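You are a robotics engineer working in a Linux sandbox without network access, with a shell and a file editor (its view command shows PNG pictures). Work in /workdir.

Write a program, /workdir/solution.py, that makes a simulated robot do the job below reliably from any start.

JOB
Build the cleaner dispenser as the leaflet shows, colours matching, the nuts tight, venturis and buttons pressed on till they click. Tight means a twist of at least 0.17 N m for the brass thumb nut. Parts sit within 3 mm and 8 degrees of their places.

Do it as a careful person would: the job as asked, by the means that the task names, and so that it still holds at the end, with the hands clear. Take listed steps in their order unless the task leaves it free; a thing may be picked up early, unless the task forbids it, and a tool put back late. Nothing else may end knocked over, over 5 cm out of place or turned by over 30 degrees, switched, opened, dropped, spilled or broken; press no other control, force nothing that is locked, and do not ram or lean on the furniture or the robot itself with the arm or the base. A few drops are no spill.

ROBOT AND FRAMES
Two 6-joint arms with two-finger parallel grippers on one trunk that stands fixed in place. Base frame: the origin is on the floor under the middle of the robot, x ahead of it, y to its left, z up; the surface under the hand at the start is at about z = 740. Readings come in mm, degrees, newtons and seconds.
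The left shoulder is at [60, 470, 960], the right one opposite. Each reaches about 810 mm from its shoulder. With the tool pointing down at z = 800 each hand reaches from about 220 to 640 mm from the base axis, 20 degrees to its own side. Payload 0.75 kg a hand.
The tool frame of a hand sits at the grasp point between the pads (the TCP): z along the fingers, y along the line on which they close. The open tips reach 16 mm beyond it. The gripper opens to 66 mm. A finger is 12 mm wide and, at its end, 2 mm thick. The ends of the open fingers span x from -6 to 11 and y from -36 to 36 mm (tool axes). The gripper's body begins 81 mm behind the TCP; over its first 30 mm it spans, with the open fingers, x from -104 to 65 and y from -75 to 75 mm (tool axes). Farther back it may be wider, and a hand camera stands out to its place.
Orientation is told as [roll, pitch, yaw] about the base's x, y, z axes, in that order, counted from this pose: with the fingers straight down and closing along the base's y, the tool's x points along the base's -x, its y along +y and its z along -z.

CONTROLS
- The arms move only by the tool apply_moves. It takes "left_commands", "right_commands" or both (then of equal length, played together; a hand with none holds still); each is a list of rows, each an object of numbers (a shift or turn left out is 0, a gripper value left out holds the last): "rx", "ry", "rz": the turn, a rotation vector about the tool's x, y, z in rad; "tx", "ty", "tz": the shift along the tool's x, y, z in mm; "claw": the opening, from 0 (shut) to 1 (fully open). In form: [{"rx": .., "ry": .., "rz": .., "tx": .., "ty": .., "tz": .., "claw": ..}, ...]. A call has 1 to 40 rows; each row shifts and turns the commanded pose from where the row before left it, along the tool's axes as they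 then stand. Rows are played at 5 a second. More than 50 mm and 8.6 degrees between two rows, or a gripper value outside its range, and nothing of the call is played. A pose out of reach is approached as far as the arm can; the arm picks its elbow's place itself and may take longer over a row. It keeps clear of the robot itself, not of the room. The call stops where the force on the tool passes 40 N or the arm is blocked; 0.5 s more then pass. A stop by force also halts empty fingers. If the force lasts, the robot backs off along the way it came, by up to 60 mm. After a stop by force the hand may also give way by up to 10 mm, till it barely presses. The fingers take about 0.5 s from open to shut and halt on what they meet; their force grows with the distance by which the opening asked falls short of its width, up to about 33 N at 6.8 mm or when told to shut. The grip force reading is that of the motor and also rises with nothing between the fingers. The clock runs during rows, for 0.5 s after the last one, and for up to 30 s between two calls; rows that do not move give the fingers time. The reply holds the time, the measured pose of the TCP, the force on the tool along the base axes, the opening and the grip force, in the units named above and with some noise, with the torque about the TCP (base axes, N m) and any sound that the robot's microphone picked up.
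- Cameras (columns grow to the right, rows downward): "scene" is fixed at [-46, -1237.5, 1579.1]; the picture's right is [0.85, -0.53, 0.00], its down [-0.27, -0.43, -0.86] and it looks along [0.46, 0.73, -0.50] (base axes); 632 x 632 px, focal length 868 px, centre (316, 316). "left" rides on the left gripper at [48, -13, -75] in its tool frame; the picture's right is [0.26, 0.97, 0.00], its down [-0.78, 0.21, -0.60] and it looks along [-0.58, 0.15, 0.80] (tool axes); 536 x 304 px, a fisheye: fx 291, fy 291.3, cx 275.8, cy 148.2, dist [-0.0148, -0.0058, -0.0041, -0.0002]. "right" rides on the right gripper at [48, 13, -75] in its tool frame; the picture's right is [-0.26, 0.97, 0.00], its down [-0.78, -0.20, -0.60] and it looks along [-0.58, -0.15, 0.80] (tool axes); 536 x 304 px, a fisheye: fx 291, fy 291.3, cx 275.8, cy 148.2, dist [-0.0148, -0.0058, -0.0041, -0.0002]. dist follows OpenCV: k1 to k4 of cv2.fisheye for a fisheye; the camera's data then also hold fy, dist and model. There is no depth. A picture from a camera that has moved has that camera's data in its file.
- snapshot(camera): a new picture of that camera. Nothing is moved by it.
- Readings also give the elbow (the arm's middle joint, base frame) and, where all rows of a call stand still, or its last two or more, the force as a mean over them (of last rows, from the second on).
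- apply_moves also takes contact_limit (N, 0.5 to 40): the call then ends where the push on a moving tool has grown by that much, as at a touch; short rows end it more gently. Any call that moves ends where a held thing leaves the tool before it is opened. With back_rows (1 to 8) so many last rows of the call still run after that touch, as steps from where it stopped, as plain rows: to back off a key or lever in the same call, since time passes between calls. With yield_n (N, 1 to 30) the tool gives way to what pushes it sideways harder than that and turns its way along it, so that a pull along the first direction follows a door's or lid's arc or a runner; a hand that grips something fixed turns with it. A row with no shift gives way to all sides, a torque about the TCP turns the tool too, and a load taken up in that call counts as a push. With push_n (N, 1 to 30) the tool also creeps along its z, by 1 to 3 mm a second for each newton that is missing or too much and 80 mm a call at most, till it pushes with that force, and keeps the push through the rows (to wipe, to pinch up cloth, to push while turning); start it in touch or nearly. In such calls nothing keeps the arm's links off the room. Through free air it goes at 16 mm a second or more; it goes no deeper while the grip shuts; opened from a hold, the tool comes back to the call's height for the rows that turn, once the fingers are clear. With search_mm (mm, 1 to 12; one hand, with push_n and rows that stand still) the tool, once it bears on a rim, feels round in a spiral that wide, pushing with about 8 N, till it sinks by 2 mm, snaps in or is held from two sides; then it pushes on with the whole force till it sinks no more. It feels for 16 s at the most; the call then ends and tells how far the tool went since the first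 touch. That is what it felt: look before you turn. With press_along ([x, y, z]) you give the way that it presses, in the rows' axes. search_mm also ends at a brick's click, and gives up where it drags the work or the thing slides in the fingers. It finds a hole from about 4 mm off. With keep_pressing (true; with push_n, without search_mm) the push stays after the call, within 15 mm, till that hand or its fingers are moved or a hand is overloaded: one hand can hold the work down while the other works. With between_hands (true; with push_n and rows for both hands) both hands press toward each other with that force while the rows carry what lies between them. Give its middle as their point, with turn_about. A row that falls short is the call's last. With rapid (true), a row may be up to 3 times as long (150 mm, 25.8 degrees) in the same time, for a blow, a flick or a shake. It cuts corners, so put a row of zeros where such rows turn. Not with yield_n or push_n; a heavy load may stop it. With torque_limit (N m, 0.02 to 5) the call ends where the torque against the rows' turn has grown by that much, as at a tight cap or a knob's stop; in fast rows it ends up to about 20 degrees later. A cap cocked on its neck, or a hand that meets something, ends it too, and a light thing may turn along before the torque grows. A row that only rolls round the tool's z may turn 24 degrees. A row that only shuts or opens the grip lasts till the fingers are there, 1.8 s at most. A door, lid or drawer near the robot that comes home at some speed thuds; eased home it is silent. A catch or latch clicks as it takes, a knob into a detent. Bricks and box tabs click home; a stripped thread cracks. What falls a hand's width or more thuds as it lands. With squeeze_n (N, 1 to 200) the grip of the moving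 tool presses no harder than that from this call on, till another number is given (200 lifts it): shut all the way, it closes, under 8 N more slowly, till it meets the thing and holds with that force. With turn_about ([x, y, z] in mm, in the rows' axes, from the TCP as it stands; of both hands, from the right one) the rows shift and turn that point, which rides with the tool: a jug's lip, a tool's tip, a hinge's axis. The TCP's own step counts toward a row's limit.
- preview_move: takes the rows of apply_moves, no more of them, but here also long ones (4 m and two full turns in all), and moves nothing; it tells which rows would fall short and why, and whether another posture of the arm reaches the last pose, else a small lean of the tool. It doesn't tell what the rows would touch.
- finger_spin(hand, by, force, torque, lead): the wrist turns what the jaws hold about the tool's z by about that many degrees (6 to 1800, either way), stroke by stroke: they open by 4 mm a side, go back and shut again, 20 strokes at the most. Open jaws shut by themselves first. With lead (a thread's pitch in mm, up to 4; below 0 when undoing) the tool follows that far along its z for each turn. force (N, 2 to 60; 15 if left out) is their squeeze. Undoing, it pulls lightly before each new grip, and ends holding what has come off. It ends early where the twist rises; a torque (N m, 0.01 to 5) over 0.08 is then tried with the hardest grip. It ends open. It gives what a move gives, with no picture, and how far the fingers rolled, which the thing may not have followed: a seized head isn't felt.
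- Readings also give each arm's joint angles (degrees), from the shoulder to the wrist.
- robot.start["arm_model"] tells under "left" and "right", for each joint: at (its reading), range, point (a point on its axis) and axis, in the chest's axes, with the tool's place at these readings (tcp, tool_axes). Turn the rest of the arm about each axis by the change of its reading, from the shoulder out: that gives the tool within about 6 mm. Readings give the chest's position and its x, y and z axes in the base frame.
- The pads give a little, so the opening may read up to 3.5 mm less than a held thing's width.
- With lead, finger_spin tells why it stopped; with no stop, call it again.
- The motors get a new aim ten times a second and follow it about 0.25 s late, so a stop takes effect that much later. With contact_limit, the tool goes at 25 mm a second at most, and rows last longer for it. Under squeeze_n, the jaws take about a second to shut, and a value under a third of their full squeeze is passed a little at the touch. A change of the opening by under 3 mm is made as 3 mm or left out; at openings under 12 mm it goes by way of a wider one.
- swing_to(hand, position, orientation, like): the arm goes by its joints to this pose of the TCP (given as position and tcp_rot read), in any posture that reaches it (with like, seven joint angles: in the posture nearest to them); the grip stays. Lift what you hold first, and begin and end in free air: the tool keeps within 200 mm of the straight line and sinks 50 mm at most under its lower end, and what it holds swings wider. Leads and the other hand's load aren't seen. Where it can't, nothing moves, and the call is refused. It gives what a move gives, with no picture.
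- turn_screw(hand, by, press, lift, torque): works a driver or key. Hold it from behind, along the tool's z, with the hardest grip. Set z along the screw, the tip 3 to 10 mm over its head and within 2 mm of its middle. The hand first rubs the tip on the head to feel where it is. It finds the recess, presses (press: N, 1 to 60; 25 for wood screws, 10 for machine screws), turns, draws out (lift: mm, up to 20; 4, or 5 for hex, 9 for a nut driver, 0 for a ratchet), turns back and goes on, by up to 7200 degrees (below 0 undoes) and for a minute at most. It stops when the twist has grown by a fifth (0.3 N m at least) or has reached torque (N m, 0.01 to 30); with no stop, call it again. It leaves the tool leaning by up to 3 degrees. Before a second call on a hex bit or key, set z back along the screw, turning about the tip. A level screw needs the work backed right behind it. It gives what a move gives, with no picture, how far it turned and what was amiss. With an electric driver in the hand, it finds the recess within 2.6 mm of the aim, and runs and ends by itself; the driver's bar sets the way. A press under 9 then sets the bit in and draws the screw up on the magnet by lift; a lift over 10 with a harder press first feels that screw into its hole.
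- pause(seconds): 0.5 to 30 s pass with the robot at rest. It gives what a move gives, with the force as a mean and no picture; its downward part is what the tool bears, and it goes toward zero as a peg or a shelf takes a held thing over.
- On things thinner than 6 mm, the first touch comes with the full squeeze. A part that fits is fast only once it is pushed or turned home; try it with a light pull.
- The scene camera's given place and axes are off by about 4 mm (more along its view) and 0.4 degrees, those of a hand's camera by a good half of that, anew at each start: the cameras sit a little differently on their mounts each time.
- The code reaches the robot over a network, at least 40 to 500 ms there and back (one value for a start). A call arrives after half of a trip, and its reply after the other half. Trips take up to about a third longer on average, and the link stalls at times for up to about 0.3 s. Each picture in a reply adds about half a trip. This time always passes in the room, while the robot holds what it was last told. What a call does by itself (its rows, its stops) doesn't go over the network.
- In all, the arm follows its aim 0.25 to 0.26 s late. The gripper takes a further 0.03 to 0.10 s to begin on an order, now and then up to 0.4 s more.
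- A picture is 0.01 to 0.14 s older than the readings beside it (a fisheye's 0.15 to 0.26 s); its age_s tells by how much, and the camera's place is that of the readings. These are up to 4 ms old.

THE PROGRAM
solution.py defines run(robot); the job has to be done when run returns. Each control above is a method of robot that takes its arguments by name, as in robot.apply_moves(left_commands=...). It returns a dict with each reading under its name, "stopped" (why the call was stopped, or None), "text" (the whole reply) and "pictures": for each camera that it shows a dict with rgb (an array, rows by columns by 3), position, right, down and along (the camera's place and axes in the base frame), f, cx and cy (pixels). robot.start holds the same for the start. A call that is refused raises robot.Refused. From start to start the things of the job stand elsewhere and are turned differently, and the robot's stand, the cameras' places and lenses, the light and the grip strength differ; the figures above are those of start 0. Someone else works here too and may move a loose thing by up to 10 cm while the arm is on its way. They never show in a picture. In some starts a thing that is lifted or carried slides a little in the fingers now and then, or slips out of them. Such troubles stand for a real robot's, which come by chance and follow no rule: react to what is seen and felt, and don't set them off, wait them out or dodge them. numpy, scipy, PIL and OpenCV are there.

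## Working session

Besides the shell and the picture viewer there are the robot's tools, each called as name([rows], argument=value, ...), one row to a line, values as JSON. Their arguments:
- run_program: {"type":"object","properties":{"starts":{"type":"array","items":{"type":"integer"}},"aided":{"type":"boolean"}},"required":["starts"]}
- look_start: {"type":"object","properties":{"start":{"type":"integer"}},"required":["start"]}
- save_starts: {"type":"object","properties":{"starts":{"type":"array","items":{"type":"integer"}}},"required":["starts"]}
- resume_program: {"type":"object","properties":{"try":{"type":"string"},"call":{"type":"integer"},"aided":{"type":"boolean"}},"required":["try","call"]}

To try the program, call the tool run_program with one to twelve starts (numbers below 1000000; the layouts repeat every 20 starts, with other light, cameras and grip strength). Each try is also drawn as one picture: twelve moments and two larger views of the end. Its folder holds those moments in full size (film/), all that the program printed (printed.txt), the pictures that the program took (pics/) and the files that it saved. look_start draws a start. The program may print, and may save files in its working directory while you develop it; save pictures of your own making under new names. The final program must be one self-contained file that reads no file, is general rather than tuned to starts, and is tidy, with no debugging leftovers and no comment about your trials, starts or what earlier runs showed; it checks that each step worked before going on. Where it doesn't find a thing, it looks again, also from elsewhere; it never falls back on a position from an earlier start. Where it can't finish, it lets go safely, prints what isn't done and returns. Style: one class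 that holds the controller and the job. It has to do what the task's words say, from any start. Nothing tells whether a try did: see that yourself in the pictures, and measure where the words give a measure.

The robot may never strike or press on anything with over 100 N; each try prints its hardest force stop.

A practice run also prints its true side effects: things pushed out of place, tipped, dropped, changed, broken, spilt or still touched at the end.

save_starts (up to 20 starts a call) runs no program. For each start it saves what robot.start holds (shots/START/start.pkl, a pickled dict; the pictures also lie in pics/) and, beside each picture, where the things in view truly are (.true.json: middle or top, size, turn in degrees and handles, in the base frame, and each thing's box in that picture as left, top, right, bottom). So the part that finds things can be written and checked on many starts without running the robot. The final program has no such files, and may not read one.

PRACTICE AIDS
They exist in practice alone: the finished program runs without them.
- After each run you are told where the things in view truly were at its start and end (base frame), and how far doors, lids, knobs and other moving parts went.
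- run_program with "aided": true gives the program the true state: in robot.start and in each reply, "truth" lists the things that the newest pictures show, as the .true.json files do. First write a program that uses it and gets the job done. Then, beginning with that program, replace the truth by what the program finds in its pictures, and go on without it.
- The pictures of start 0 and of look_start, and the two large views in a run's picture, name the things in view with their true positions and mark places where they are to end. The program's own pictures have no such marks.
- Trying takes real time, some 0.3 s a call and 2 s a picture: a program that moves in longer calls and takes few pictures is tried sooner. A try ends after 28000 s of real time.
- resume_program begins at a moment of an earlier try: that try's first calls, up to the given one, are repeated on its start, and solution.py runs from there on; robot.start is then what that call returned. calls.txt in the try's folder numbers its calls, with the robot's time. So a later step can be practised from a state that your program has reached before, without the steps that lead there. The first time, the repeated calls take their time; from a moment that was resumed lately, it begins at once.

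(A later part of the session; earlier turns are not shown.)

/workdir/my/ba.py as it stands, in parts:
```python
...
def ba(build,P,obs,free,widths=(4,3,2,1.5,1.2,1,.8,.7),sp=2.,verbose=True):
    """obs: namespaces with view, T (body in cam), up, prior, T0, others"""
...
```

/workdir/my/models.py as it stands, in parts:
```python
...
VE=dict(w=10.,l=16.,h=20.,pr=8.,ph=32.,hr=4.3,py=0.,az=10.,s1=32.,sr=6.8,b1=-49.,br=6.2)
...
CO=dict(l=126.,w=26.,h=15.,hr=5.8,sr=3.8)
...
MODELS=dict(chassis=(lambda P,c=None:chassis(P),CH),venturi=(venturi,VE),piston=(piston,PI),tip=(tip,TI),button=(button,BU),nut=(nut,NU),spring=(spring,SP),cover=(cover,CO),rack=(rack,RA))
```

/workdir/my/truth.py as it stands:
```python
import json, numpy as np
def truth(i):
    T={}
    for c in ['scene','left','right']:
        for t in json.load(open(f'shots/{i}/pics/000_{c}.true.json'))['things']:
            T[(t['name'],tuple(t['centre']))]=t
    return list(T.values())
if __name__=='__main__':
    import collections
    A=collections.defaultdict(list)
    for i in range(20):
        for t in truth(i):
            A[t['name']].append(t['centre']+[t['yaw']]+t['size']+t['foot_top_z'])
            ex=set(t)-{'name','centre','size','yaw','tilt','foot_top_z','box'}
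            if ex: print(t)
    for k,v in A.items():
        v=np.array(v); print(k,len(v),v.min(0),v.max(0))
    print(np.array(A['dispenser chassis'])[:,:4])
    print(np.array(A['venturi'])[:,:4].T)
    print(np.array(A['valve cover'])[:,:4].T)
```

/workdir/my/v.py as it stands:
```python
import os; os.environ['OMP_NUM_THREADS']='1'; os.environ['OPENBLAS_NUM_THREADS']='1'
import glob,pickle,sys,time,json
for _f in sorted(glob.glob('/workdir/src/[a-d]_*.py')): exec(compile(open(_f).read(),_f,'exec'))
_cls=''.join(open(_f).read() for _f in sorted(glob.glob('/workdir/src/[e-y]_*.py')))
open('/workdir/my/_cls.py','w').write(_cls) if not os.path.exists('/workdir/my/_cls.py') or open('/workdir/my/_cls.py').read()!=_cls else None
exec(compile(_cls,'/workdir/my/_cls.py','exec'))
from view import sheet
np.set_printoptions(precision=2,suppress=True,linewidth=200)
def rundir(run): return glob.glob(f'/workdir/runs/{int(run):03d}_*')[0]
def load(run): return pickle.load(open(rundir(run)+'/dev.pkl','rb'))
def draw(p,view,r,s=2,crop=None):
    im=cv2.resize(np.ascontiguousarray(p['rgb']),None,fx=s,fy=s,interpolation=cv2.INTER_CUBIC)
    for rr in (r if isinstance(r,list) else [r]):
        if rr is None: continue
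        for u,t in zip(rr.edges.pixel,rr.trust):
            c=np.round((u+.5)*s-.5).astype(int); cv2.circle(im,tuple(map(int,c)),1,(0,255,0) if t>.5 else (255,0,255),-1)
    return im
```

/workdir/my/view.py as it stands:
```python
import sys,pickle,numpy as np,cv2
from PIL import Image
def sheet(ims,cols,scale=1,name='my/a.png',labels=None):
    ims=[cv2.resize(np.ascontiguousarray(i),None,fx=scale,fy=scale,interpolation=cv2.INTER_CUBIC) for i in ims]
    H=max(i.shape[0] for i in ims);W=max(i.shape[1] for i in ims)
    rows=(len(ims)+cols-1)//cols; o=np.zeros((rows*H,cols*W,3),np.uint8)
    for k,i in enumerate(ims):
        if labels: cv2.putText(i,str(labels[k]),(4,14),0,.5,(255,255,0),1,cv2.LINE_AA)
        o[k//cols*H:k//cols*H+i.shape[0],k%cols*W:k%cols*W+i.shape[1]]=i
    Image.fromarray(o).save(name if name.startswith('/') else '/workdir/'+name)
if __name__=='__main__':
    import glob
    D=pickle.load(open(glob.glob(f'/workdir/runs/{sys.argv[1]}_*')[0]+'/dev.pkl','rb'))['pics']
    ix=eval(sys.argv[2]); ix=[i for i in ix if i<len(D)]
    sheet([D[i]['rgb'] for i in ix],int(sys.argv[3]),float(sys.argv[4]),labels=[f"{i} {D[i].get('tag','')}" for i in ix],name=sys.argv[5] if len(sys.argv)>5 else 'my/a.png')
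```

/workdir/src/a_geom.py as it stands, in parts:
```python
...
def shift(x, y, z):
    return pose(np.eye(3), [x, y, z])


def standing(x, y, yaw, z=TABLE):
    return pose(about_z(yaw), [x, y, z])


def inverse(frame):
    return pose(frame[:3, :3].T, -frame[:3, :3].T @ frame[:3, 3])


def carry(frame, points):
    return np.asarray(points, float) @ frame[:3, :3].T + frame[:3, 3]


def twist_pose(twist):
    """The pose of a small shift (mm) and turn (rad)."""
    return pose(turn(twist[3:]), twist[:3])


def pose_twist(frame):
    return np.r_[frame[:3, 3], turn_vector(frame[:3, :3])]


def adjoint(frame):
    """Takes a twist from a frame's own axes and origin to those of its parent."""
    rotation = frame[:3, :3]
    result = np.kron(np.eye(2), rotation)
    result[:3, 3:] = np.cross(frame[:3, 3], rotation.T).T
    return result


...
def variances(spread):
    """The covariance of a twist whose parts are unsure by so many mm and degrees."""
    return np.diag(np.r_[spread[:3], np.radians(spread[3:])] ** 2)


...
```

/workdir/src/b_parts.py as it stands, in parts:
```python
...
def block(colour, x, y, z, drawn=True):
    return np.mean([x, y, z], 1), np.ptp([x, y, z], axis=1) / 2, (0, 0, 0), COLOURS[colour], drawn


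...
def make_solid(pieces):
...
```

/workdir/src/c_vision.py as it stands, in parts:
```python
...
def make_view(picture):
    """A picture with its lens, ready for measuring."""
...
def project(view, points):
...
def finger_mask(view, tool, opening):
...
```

View /workdir/my/a.png

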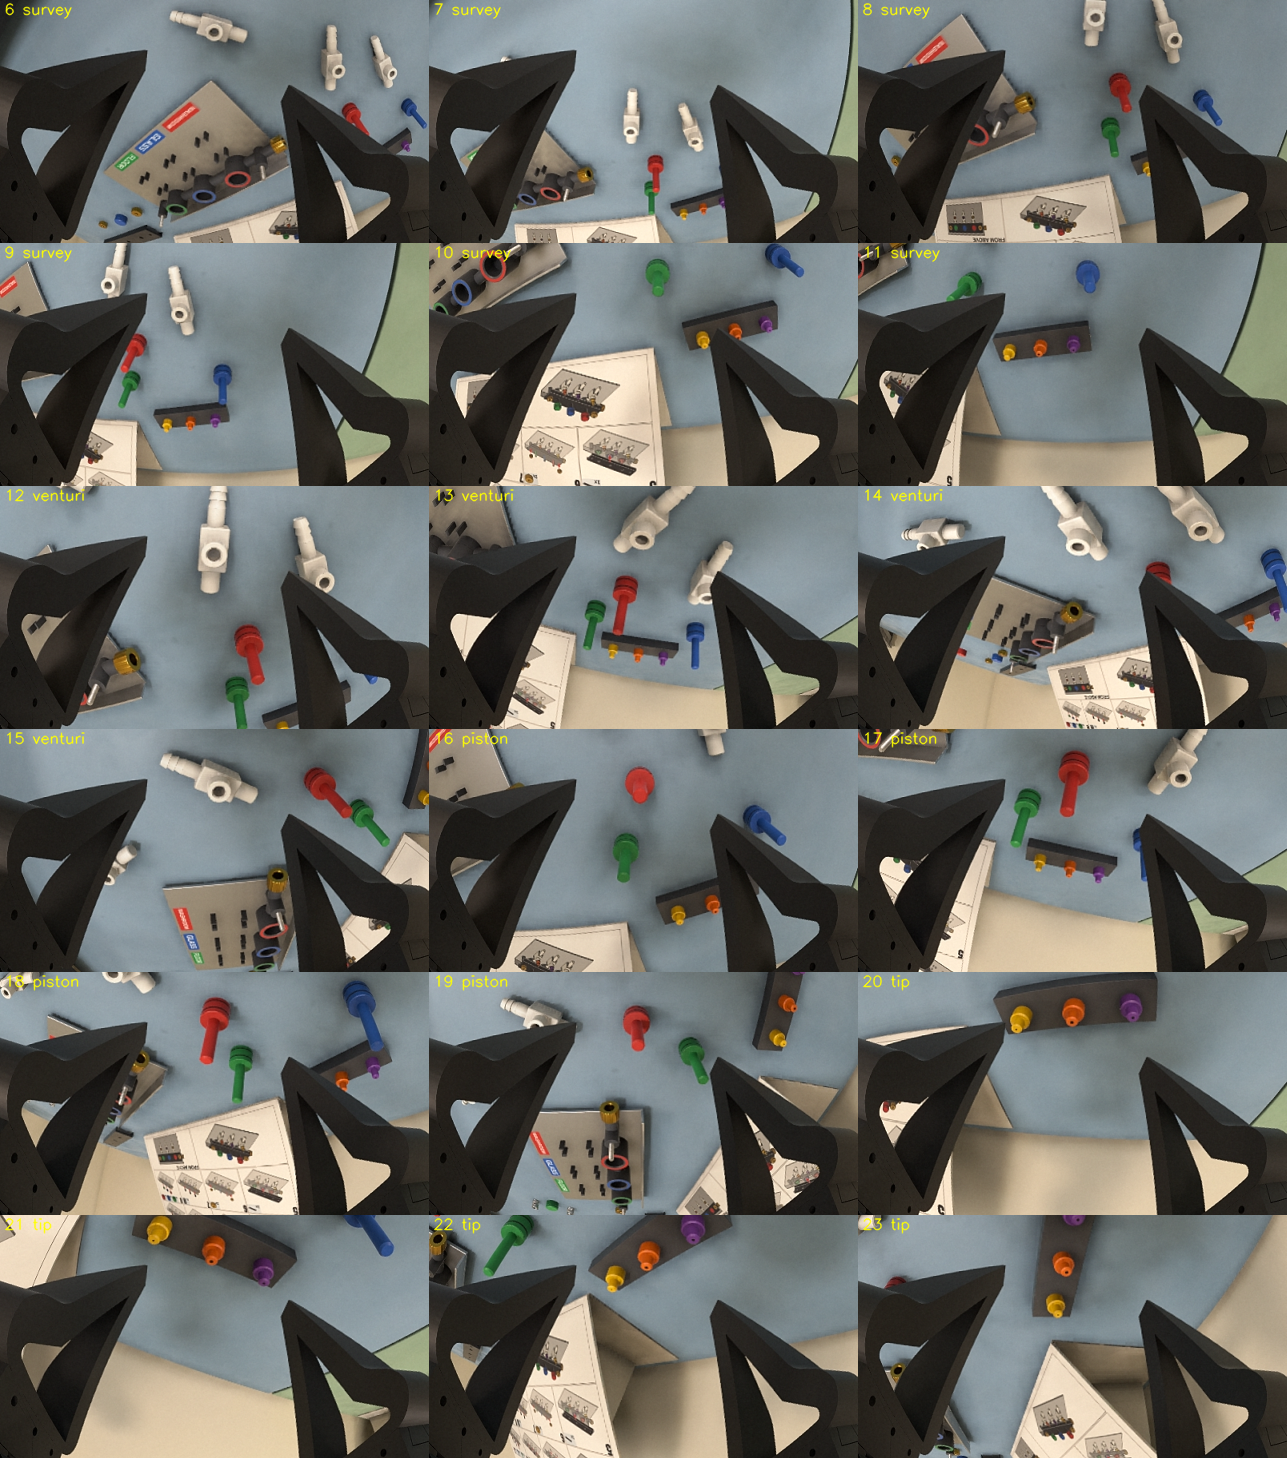

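View /workdir/start0/pics/000_scene.png

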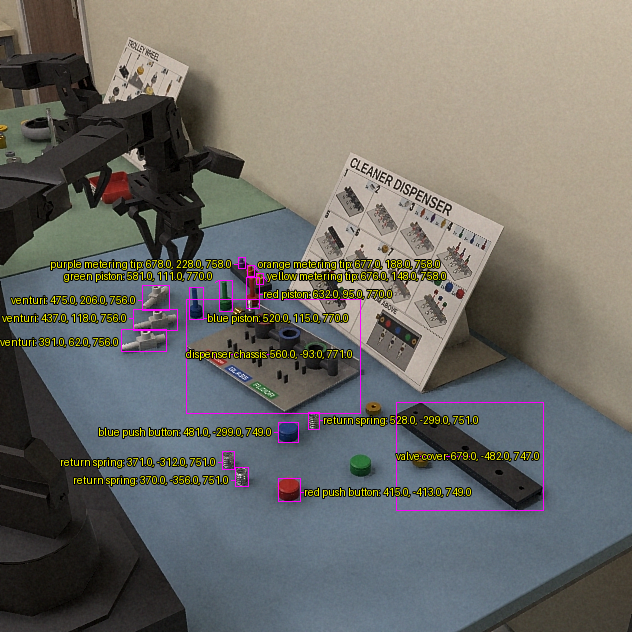

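```bash
cd /workdir; python3 my/view.py 018 "list(range(30,54))" 3 0.8 my/a.png
```

```text
(no output)
```

View /workdir/my/a.png

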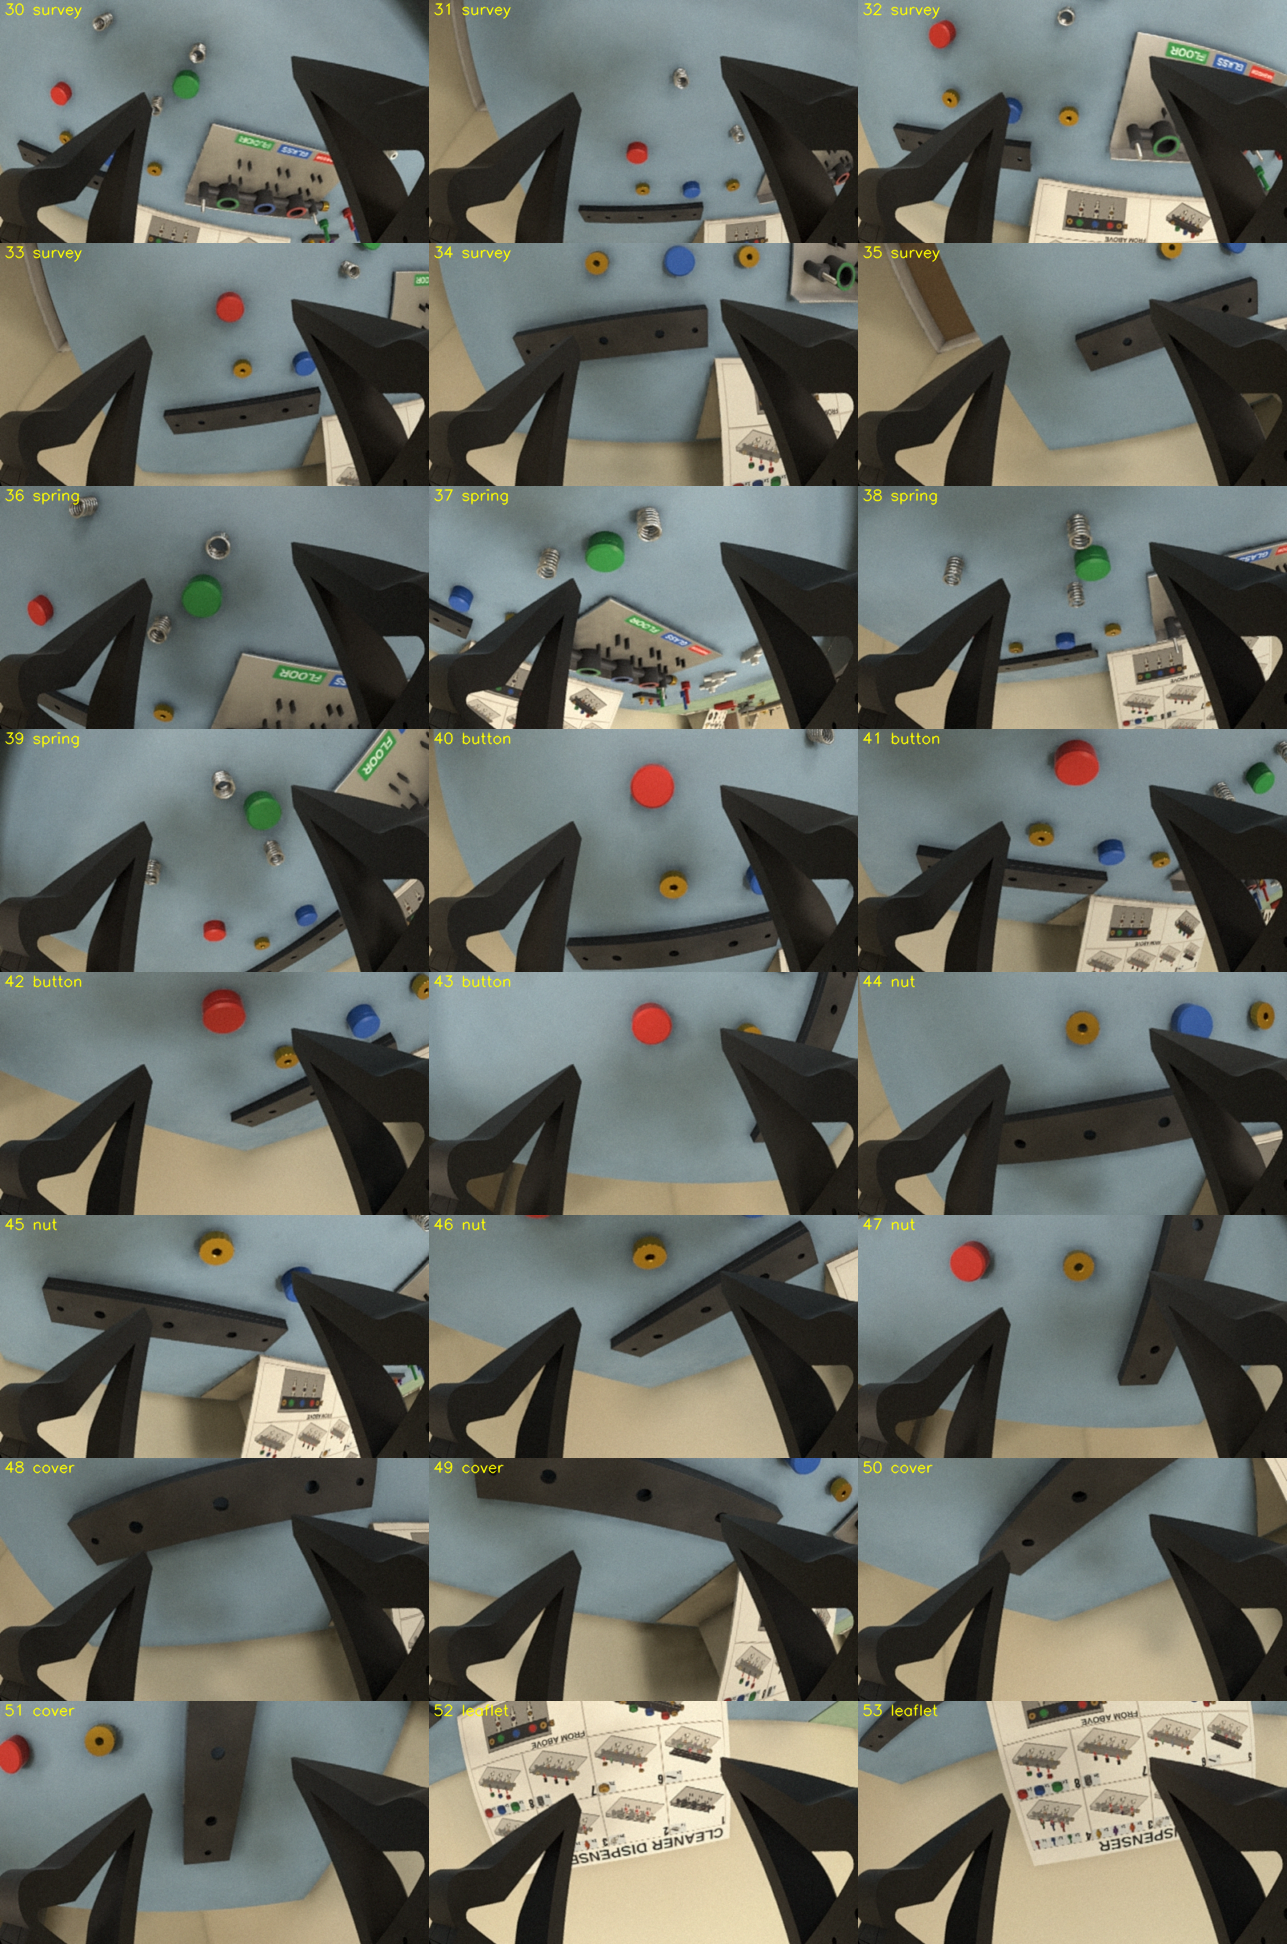

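```bash
cd /workdir; cat > my/t16.py <<'E'
from models import *
D=load(18)['pics']
def crop(i,P,half=45,s=4):
    p=D[i]; v=make_view(p); u=project(v,carry(inverse(p['C']),P)); 
    M=np.array([[s,0,half*s-u[0]*s],[0,s,half*s-u[1]*s]]); im=cv2.warpAffine(p['rgb'],M,(2*half*s,2*half*s),flags=cv2.INTER_CUBIC); return im[::-1,::-1]
L=[(12,(462,236,755)),(13,(462,236,755)),(15,(462,236,755)),(17,(558,241,765)),(18,(558,241,765)),(22,(699,296,760)),(21,(699,296,760)),(37,(376,-225,750)),(38,(376,-225,750)),(42,(510,-384,750)),(45,(599,-371,750)),(41,(599,-371,750))]
sheet([crop(i,P,55,3) for i,P in L],4)
E
python3 my/t16.py
```

```text
(no output)
```

View /workdir/my/a.png

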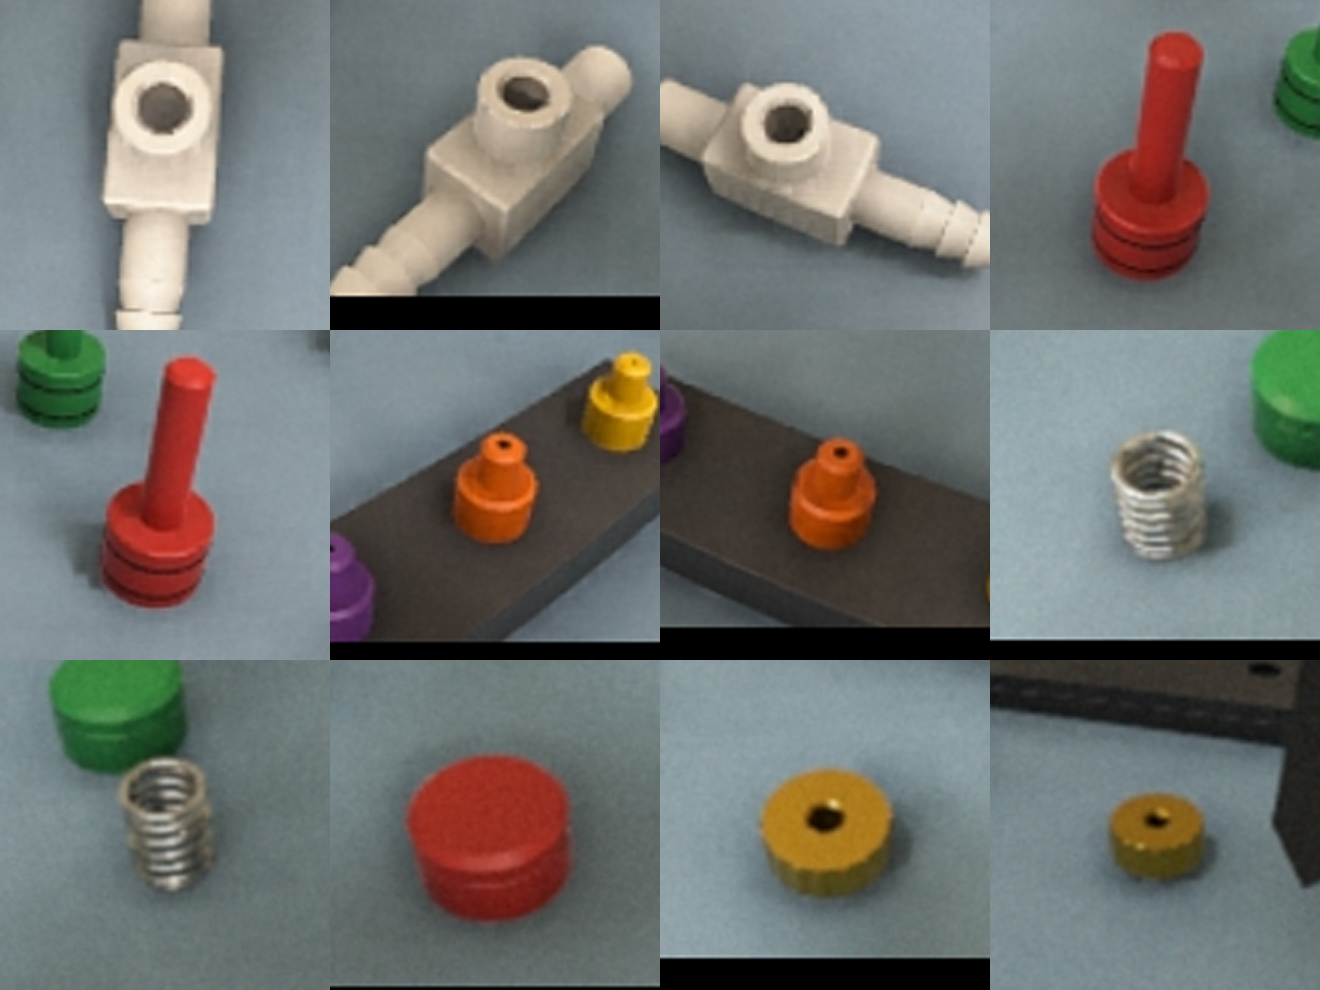

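```bash
cd /workdir; cat > my/t17.py <<'E'
from ba import *
D=load(18)['pics']
def obs_for(kind,c,M,P=None,others=[],maxd=260,sp=[1,1,.3,.3,.3,1.]):
    build,P0=MODELS[kind]; S=build(P or P0,c); O=[]
    for i,p in enumerate(D):
        v=make_view(p); v.hidden=finger_mask(v,inverse(p['mount']),p['opening']); v.balance=p['balance']
        Ci=inverse(p['C']); T0=Ci@M
        if np.linalg.norm(T0[:3,3])>maxd or T0[2,3]<30: continue
        up=p['C'][2,:3]; A=adjoint(T0); prior=A@variances([2.5,2.5,.7,.3,.3,2.])@A.T
        oth=[(s,Ci@m) for s,m in others]
        r=fit(v,[(S,T0)]+oth,[0],up,prior)
        if r is None or r.quality<.35 or r.support<12: continue
        O.append(SimpleNamespace(p=p,i=i,view=v,T0=T0,T=twist_pose(r.twist)@T0,up=up,prior=A@variances(sp)@A.T,res=r,M=M,others=oth,c=c))
    return O
def show(O,name,n=12,half=55,s=3):
    ims=[]
    for o in O[:n]:
        im=draw(o.p,o.view,o.res,s); u=(project(o.view,carry(o.T,[0,0,15]))*s).astype(int)
        im=cv2.copyMakeBorder(im,*[half*s]*4,cv2.BORDER_CONSTANT); u=np.clip(u,0,None); ims.append(im[u[1]:u[1]+2*half*s,u[0]:u[0]+2*half*s])
    sheet(ims,4,1,name)
if __name__=='__main__':
    O=[]
    for x,y,a in ((359,134,-51),(462,236,-111),(503,306,-84)):
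        O+=obs_for('venturi',None,standing(x,y,a)@shift(0,8.5,0))
    P=ba(venturi,VE,O,['w','l','h','pr','ph','hr','az','s1','sr','b1','br']); print([(o.i,pose_twist(inverse(o.T0)@o.T)[:3].round(1)) for o in O]); show(O,'my/a.png')
    for kind,L,free in (('piston',[('red',558,241),('blue',611,349),('green',618,216)],['r','h','sr','sh']),('button',[('red',510,-384),('blue',597,-285),('green',420,-221)],['r','h']),('nut',[(None,585,-210),(None,599,-371)],['r','h','hr']),('spring',[(None,463,-244),(None,376,-225),(None,384,-339)],['r','h'])):
        for c,x,y in L:
            O=obs_for(kind,c,standing(x,y,0))
            if O: print(kind,c,end=' '); ba(lambda P:MODELS[kind][0](P,c),MODELS[kind][1],O,free); print('   ',np.mean([pose_twist(inverse(o.T0)@o.T)[:3] for o in O],0))
    O=obs_for('cover',None,standing(693,-371,-82),maxd=330); ba(cover,CO,O,['l','w','h','hr','sr']); show(O,'my/b.png',8,120,1)
E
python3 my/t17.py
```

```text
15 views [0.76 0.42] w=9.81(0.04) l=15.70(0.07) h=17.94(0.16) pr=8.37(0.05) ph=30.10(0.16) hr=4.30(0.06) az=8.83(0.17) s1=33.08(0.13) sr=6.89(0.06) b1=-46.44(0.16) br=5.70(0.05)
[(6, array([ 0.7, -1.9, -0. ])), (14, array([ 0.2, -0.5, -0.1])), (8, array([-0.3, -1. , -0. ])), (12, array([-0.5, -1.4, -0. ])), (13, array([-0.2, -1.7, -0.1])), (14, array([-1. , -1.4, -0.2])), (15, array([-0.9, -1.2, -0. ])), (18, array([-0.7, -1.1, -0.1])), (19, array([-1. , -0.7, -0.1])), (12, array([ 0. , -1.6,  0. ])), (13, array([ 0.2, -1.7, -0.2])), (14, array([-0.5, -1.8, -0. ])), (16, array([ 0.4, -1. , -0. ])), (17, array([ 0. , -1.9, -0. ])), (23, array([ 0.1, -0.1,  0. ]))]
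piston red 8 views [0.77 0.28] r=11.91(0.05) h=17.34(0.20) sr=4.76(0.04) sh=57.28(0.21)
    [ 0.11 -0.54 -0.  ]
piston blue 5 views [0.79 0.34] r=11.99(0.07) h=17.61(0.24) sr=4.81(0.05) sh=57.18(0.27)
    [ 0.34 -0.78 -0.01]
piston green 7 views [0.8  0.33] r=11.91(0.06) h=17.50(0.21) sr=4.77(0.05) sh=57.35(0.21)
    [ 0.59 -0.32  0.02]
button red 6 views [0.77 0.33] r=15.06(0.05) h=15.01(0.21)
    [ 0.91  0.68 -0.07]
button blue 5 views [0.83 0.34] r=15.28(0.09) h=15.00(0.25)
    [ 0.67 -1.18 -0.09]
button green 4 views [0.83 0.38] r=15.17(0.06) h=15.25(0.21)
    [-0.62 -0.56 -0.07]
nut None 1 views [0.61 0.38] r=11.94(0.16) h=11.95(0.65) hr=3.20(2.00)
    [ 1.11 -0.5  -0.03]
nut None 9 views [0.65 0.34] r=12.03(0.05) h=10.07(0.20) hr=3.51(0.23)
    [1.16 0.08 0.07]
spring None 7 views [0.66 0.62] r=8.15(0.07) h=21.13(0.27)
    [-0.49 -0.26 -0.07]
spring None 4 views [0.69 0.5 ] r=8.16(0.06) h=21.21(0.31)
    [-0.33 -0.81 -0.05]
spring None 3 views [0.68 0.67] r=8.32(0.10) h=20.73(0.32)
    [ 0.71  1.06 -0.06]
14 views [0.78 0.29] l=124.49(0.10) w=25.61(0.04) h=13.77(0.06) hr=5.47(0.05) sr=3.20(0.10)
```

View /workdir/my/a.png

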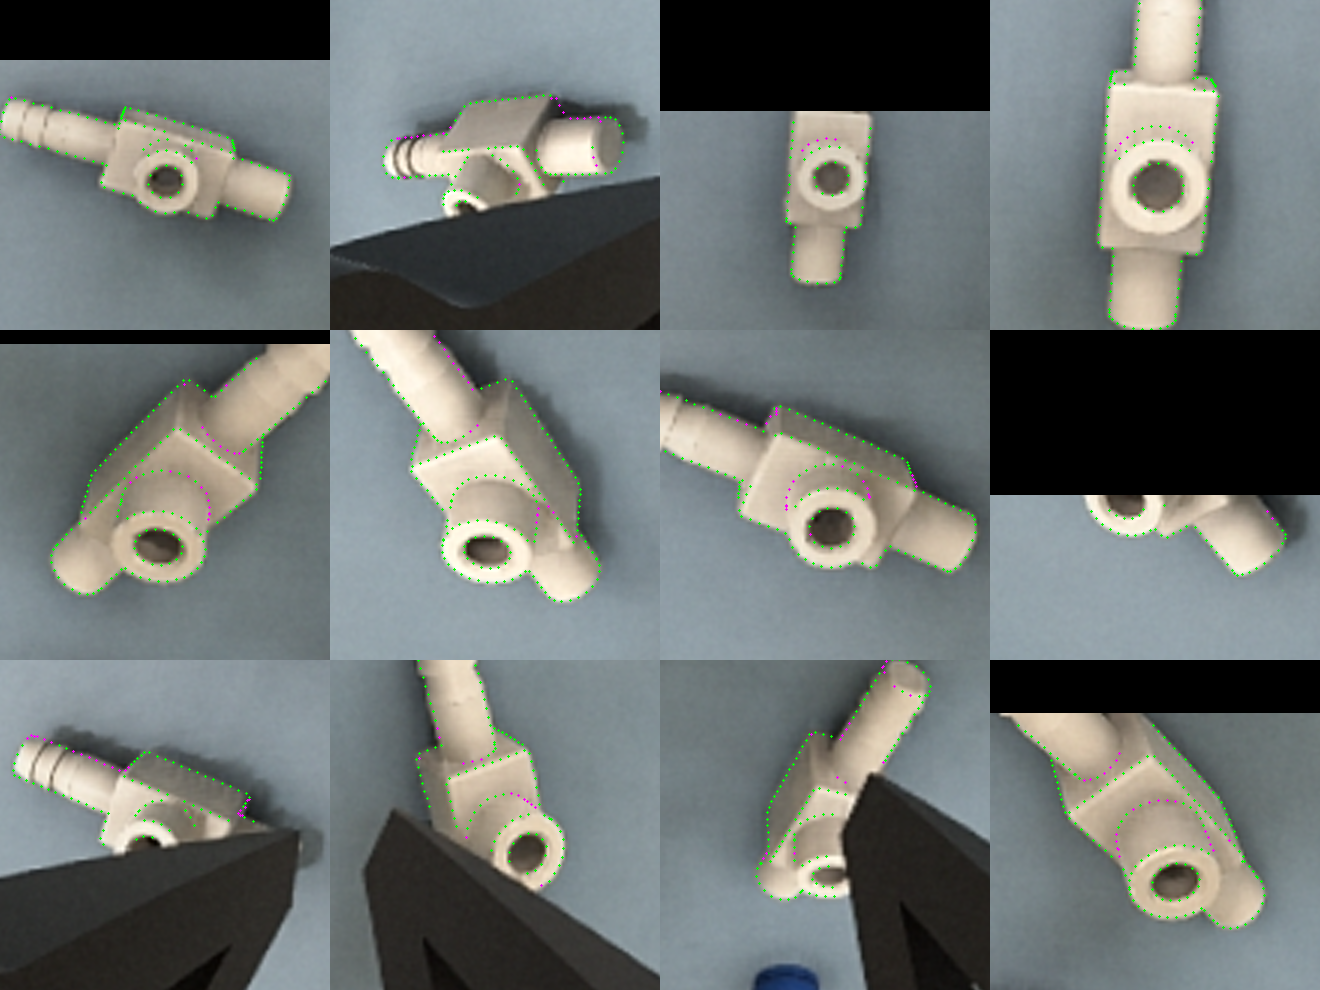

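```bash
cd /workdir; python3 - <<'E'
import sys; sys.path.insert(0,'my')
from truth import *
for i in (4,0):
  for t in truth(i): print(t['name'],t['centre'],t['size'],t['foot_top_z'],t['yaw'],t['tilt'])
E
cat > my/t18.py <<'E'
from t17 import *
def shifted(build):
    def f(P):
        S=build(P); S.centre=S.centre+[P['dx'],P['dy'],P['dz']]; return S
    return f
def go(kind,c,M,free,**k):
    O=obs_for(kind,c,M,**k)
    for o in O:
        A=adjoint(inverse(o.p['mount'])); o.prior=A@variances([.4,.4,.4,.1,.1,.1])@A.T
        if kind in('venturi','cover'): A=adjoint(o.T0); o.prior=o.prior+A@variances([0,0,0,0,0,.7])@A.T
    P=dict(MODELS[kind][1],dx=0,dy=0,dz=0)
    print(kind,c,end=' '); return ba(shifted(lambda P:MODELS[kind][0](P,c)),P,O,free+['dx','dy','dz'],widths=(4,4,3,3,2,1.5,1.2,1,.8,.7)),O
if __name__=='__main__':
  for x,y,a in ((462,236,-111),(503,306,-84)): go('venturi',None,standing(x,y,a)@shift(0,7,0),['w','l','h','pr','ph','hr','az','s1','sr','b1','br'])
  for kind,L,free in (('piston',[('red',558,241),('blue',611,349),('green',618,216)],['r','h','sr','sh']),('button',[('red',510,-384),('blue',597,-285),('green',420,-221)],['r','h']),('nut',[(None,599,-371)],['r','h','hr']),('spring',[(None,463,-244),(None,376,-225),(None,384,-339)],['r','h'])):
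    for c,x,y in L: go(kind,c,standing(x,y,0),free)
  go('cover',None,standing(693,-371,-82),['l','w','h','hr','sr'],maxd=330)
  go('chassis',None,standing(520,-13,-81)@shift(8,-2,0),['vh','sh','chh','pitch'],maxd=400)
E
python3 my/t18.py
```

```text
dispenser chassis [520.0, -13.0, 771.0] [286.0, 170.0, 63.0] [740.0, 803.0] -81.0 0
red piston [558.0, 241.0, 770.0] [24.0, 24.0, 60.0] [740.0, 800.0] 121.0 0
yellow metering tip [705.0, 256.0, 758.0] [15.0, 15.0, 31.0] [743.0, 774.0] 99.0 0
return spring [463.0, -244.0, 751.0] [17.0, 16.0, 22.0] [740.0, 761.0] 70.0 0
blue piston [611.0, 349.0, 770.0] [24.0, 24.0, 60.0] [740.0, 800.0] 93.0 0
purple metering tip [693.0, 335.0, 758.0] [15.0, 15.0, 31.0] [743.0, 774.0] 99.0 0
return spring [376.0, -225.0, 751.0] [17.0, 16.0, 22.0] [740.0, 761.0] 54.0 0
green piston [618.0, 216.0, 770.0] [24.0, 24.0, 60.0] [740.0, 800.0] 65.0 0
orange metering tip [699.0, 296.0, 758.0] [15.0, 15.0, 31.0] [743.0, 774.0] 99.0 0
return spring [384.0, -339.0, 751.0] [17.0, 16.0, 22.0] [740.0, 761.0] 129.0 0
valve cover [693.0, -371.0, 747.0] [252.0, 52.0, 15.0] [740.0, 755.0] -82.0 0
venturi [359.0, 134.0, 756.0] [20.0, 81.0, 32.0] [740.0, 772.0] -51.0 0
red push button [510.0, -384.0, 749.0] [31.0, 31.0, 18.0] [740.0, 758.0] 101.0 0
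venturi [462.0, 236.0, 756.0] [20.0, 81.0, 32.0] [740.0, 772.0] -111.0 0
blue push button [597.0, -285.0, 749.0] [31.0, 31.0, 18.0] [740.0, 758.0] 76.0 0
venturi [503.0, 306.0, 756.0] [20.0, 81.0, 32.0] [740.0, 772.0] -84.0 0
dispenser chassis [560.0, -93.0, 771.0] [286.0, 170.0, 63.0] [740.0, 803.0] -79.0 0
red piston [632.0, 95.0, 770.0] [24.0, 24.0, 60.0] [740.0, 800.0] 80.0 0
yellow metering tip [676.0, 148.0, 758.0] [15.0, 15.0, 31.0] [743.0, 774.0] 89.0 0
return spring [371.0, -312.0, 751.0] [17.0, 16.0, 22.0] [740.0, 761.0] 88.0 0
blue piston [520.0, 115.0, 770.0] [24.0, 24.0, 60.0] [740.0, 800.0] 84.0 0
purple metering tip [678.0, 228.0, 758.0] [15.0, 15.0, 31.0] [743.0, 774.0] 89.0 0
return spring [528.0, -299.0, 751.0] [17.0, 16.0, 22.0] [740.0, 761.0] 90.0 0
green piston [581.0, 111.0, 770.0] [24.0, 24.0, 60.0] [740.0, 800.0] 85.0 0
orange metering tip [677.0, 188.0, 758.0] [15.0, 15.0, 31.0] [743.0, 774.0] 89.0 0
return spring [370.0, -356.0, 751.0] [17.0, 16.0, 22.0] [740.0, 761.0] 64.0 0
valve cover [679.0, -482.0, 747.0] [252.0, 52.0, 15.0] [740.0, 755.0] -86.0 0
venturi [391.0, 62.0, 756.0] [20.0, 81.0, 32.0] [740.0, 772.0] -94.0 0
red push button [415.0, -413.0, 749.0] [31.0, 31.0, 18.0] [740.0, 758.0] 101.0 0
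venturi [437.0, 118.0, 756.0] [20.0, 81.0, 32.0] [740.0, 772.0] -96.0 0
blue push button [481.0, -299.0, 749.0] [31.0, 31.0, 18.0] [740.0, 758.0] 74.0 0
venturi [475.0, 206.0, 756.0] [20.0, 81.0, 32.0] [740.0, 772.0] -55.0 0
venturi None 7 views [0.78 0.39] w=9.85(0.06) l=15.67(0.09) h=18.32(0.27) pr=8.37(0.06) ph=30.54(0.28) hr=4.37(0.07) az=9.12(0.29) s1=33.37(0.18) sr=6.95(0.08) b1=-46.51(0.27) br=5.80(0.07) dx=-0.49(0.20) dy=0.34(0.21) dz=-1.11(0.49)
venturi None 6 views [0.75 0.44] w=9.79(0.08) l=15.88(0.12) h=18.41(0.30) pr=8.55(0.08) ph=30.69(0.31) hr=4.26(0.11) az=9.37(0.33) s1=33.31(0.23) sr=6.93(0.11) b1=-46.97(0.25) br=5.69(0.09) dx=-0.19(0.22) dy=0.31(0.26) dz=-1.29(0.48)
piston red 8 views [0.77 0.28] r=11.95(0.05) h=17.41(0.22) sr=4.78(0.04) sh=57.49(0.25) dx=0.51(0.26) dy=-0.72(0.18) dz=-0.65(0.42)
piston blue 5 views [0.78 0.34] r=12.02(0.07) h=17.69(0.27) sr=4.82(0.05) sh=57.39(0.34) dx=0.65(0.30) dy=-0.70(0.25) dz=-0.50(0.52)
piston green 7 views [0.8  0.33] r=11.97(0.06) h=17.50(0.24) sr=4.80(0.05) sh=57.53(0.28) dx=1.05(0.28) dy=-0.63(0.23) dz=-0.63(0.45)
button red 6 views [0.78 0.31] r=15.26(0.05) h=15.42(0.23) dx=1.20(0.21) dy=0.25(0.20) dz=-2.51(0.43)
button blue 5 views [0.83 0.32] r=15.38(0.09) h=15.50(0.28) dx=1.48(0.28) dy=-0.25(0.33) dz=-2.16(0.52)
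button green 4 views [0.83 0.37] r=15.31(0.07) h=15.55(0.24) dx=0.48(0.44) dy=-0.39(0.24) dz=-1.83(0.63)
nut None 9 views [0.65 0.33] r=12.05(0.05) h=9.53(0.23) hr=3.48(0.22) dx=1.07(0.22) dy=0.13(0.17) dz=0.87(0.40)
spring None 7 views [0.69 0.58] r=8.18(0.07) h=22.60(0.30) dx=0.49(0.28) dy=-0.12(0.22) dz=-3.06(0.43)
spring None 4 views [0.69 0.51] r=8.26(0.06) h=21.77(0.36) dx=0.58(0.32) dy=-0.64(0.23) dz=-2.36(0.65)
spring None 3 views [0.68 0.66] r=8.42(0.11) h=21.40(0.38) dx=1.99(0.52) dy=-0.87(0.74) dz=-2.89(0.95)
cover None 14 views [0.78 0.23] l=125.77(0.11) w=25.84(0.04) h=14.27(0.07) hr=5.54(0.05) sr=3.45(0.09) dx=-0.02(0.15) dy=1.71(0.17) dz=-2.88(0.20)
chassis None 27 views [0.78 0.37] vh=37.65(0.05) sh=56.27(0.17) chh=21.07(0.07) pitch=68.02(0.03) dx=0.24(0.10) dy=0.19(0.10) dz=0.15(0.11)
```

```bash
cd /workdir; cat > my/t19.py <<'E'
import t17
from t18 import *
for p in D: p['C']=shift(0,0,3)@p['C']
def tips(P,c=None):
    p=SimpleNamespace(**P); o=[block('black',(-p.l,p.l),(-p.w,p.w),(0,p.rh))]
    for x,c in ((-40,'yellow'),(0,'orange'),(40,'purple')): o+=[rod(c,p.r,(p.z0,p.z1),(x,0)),rod(c,p.nr,(p.z1,p.h),(x,0))]
    return make_solid(o)
MODELS['tips']=(tips,dict(l=60.,w=18.,rh=15.,r=7.5,z0=15.,z1=24.,nr=3.8,h=34.))
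P,O=go('tips',None,standing(699,296,99),['l','w','rh','r','z0','z1','nr','h']); show(O,'my/a.png',8,75,2)
def btn(P,c):
    p=SimpleNamespace(**P); return make_solid([rod(c,p.r0,(0,p.m)),rod(c,p.r,(p.m,p.h))])
MODELS['btn']=(btn,dict(r0=14.5,m=8.,r=15.3,h=17.))
for c,x,y in [('red',510,-384),('blue',597,-285),('green',420,-221)]: go('btn',c,standing(x,y,0),['r0','r','h'])
go('nut',None,standing(599,-371,0),['r','h','hr'])
go('cover',None,standing(693,-371,-82),['l','w','h','hr','sr'],maxd=330)
# leaflet corners by triangulation
E
python3 my/t19.py
```

```text
tips None 4 views [0.72 0.27] l=59.80(0.11) w=17.99(0.05) rh=13.10(0.22) r=7.51(0.04) z0=14.03(0.26) z1=23.54(0.23) nr=3.92(0.05) h=32.42(0.24) dx=-1.36(0.22) dy=-0.91(0.23) dz=1.91(0.34)
btn red 6 views [0.79 0.28] r0=15.00(0.12) r=15.30(0.05) h=15.93(0.32) dx=1.15(0.21) dy=0.30(0.20) dz=0.03(0.48)
btn blue 5 views [0.84 0.3 ] r0=15.19(0.17) r=15.42(0.09) h=15.77(0.34) dx=1.44(0.28) dy=-0.26(0.33) dz=0.59(0.54)
btn green 4 views [0.84 0.36] r0=15.01(0.14) r=15.35(0.08) h=16.08(0.32) dx=0.42(0.44) dy=-0.38(0.24) dz=0.70(0.65)
nut None 8 views [0.65 0.35] r=12.06(0.05) h=9.53(0.23) hr=3.48(0.22) dx=1.10(0.24) dy=0.17(0.17) dz=3.83(0.40)
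cover None 14 views [0.78 0.23] l=125.77(0.11) w=25.84(0.04) h=14.27(0.07) hr=5.54(0.05) sr=3.44(0.09) dx=-0.02(0.15) dy=1.71(0.17) dz=0.12(0.20)
```

View /workdir/my/a.png

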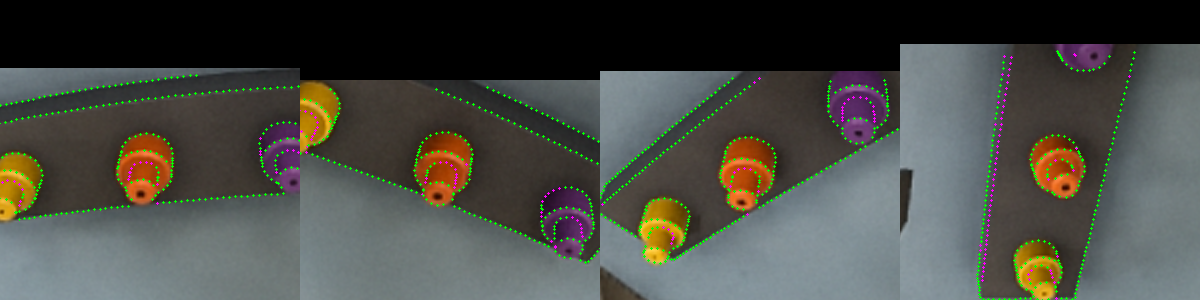

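```bash
cd /workdir; cat > my/t20.py <<'E'
from v import *
from truth import truth
ims=[];W=[]
for i in range(20):
    S=pickle.load(open(f'shots/{i}/start.pkl','rb')); p=S['pictures']['scene']; v=make_view(p); rgb=p['rgb']
    ch=[t for t in truth(i) if 'chassis' in t['name']][0]
    ims.append(rgb[100:440,230:600])
sheet(ims,5,.75,labels=range(20))
E
python3 my/t20.py
```

```text
(no output)
```

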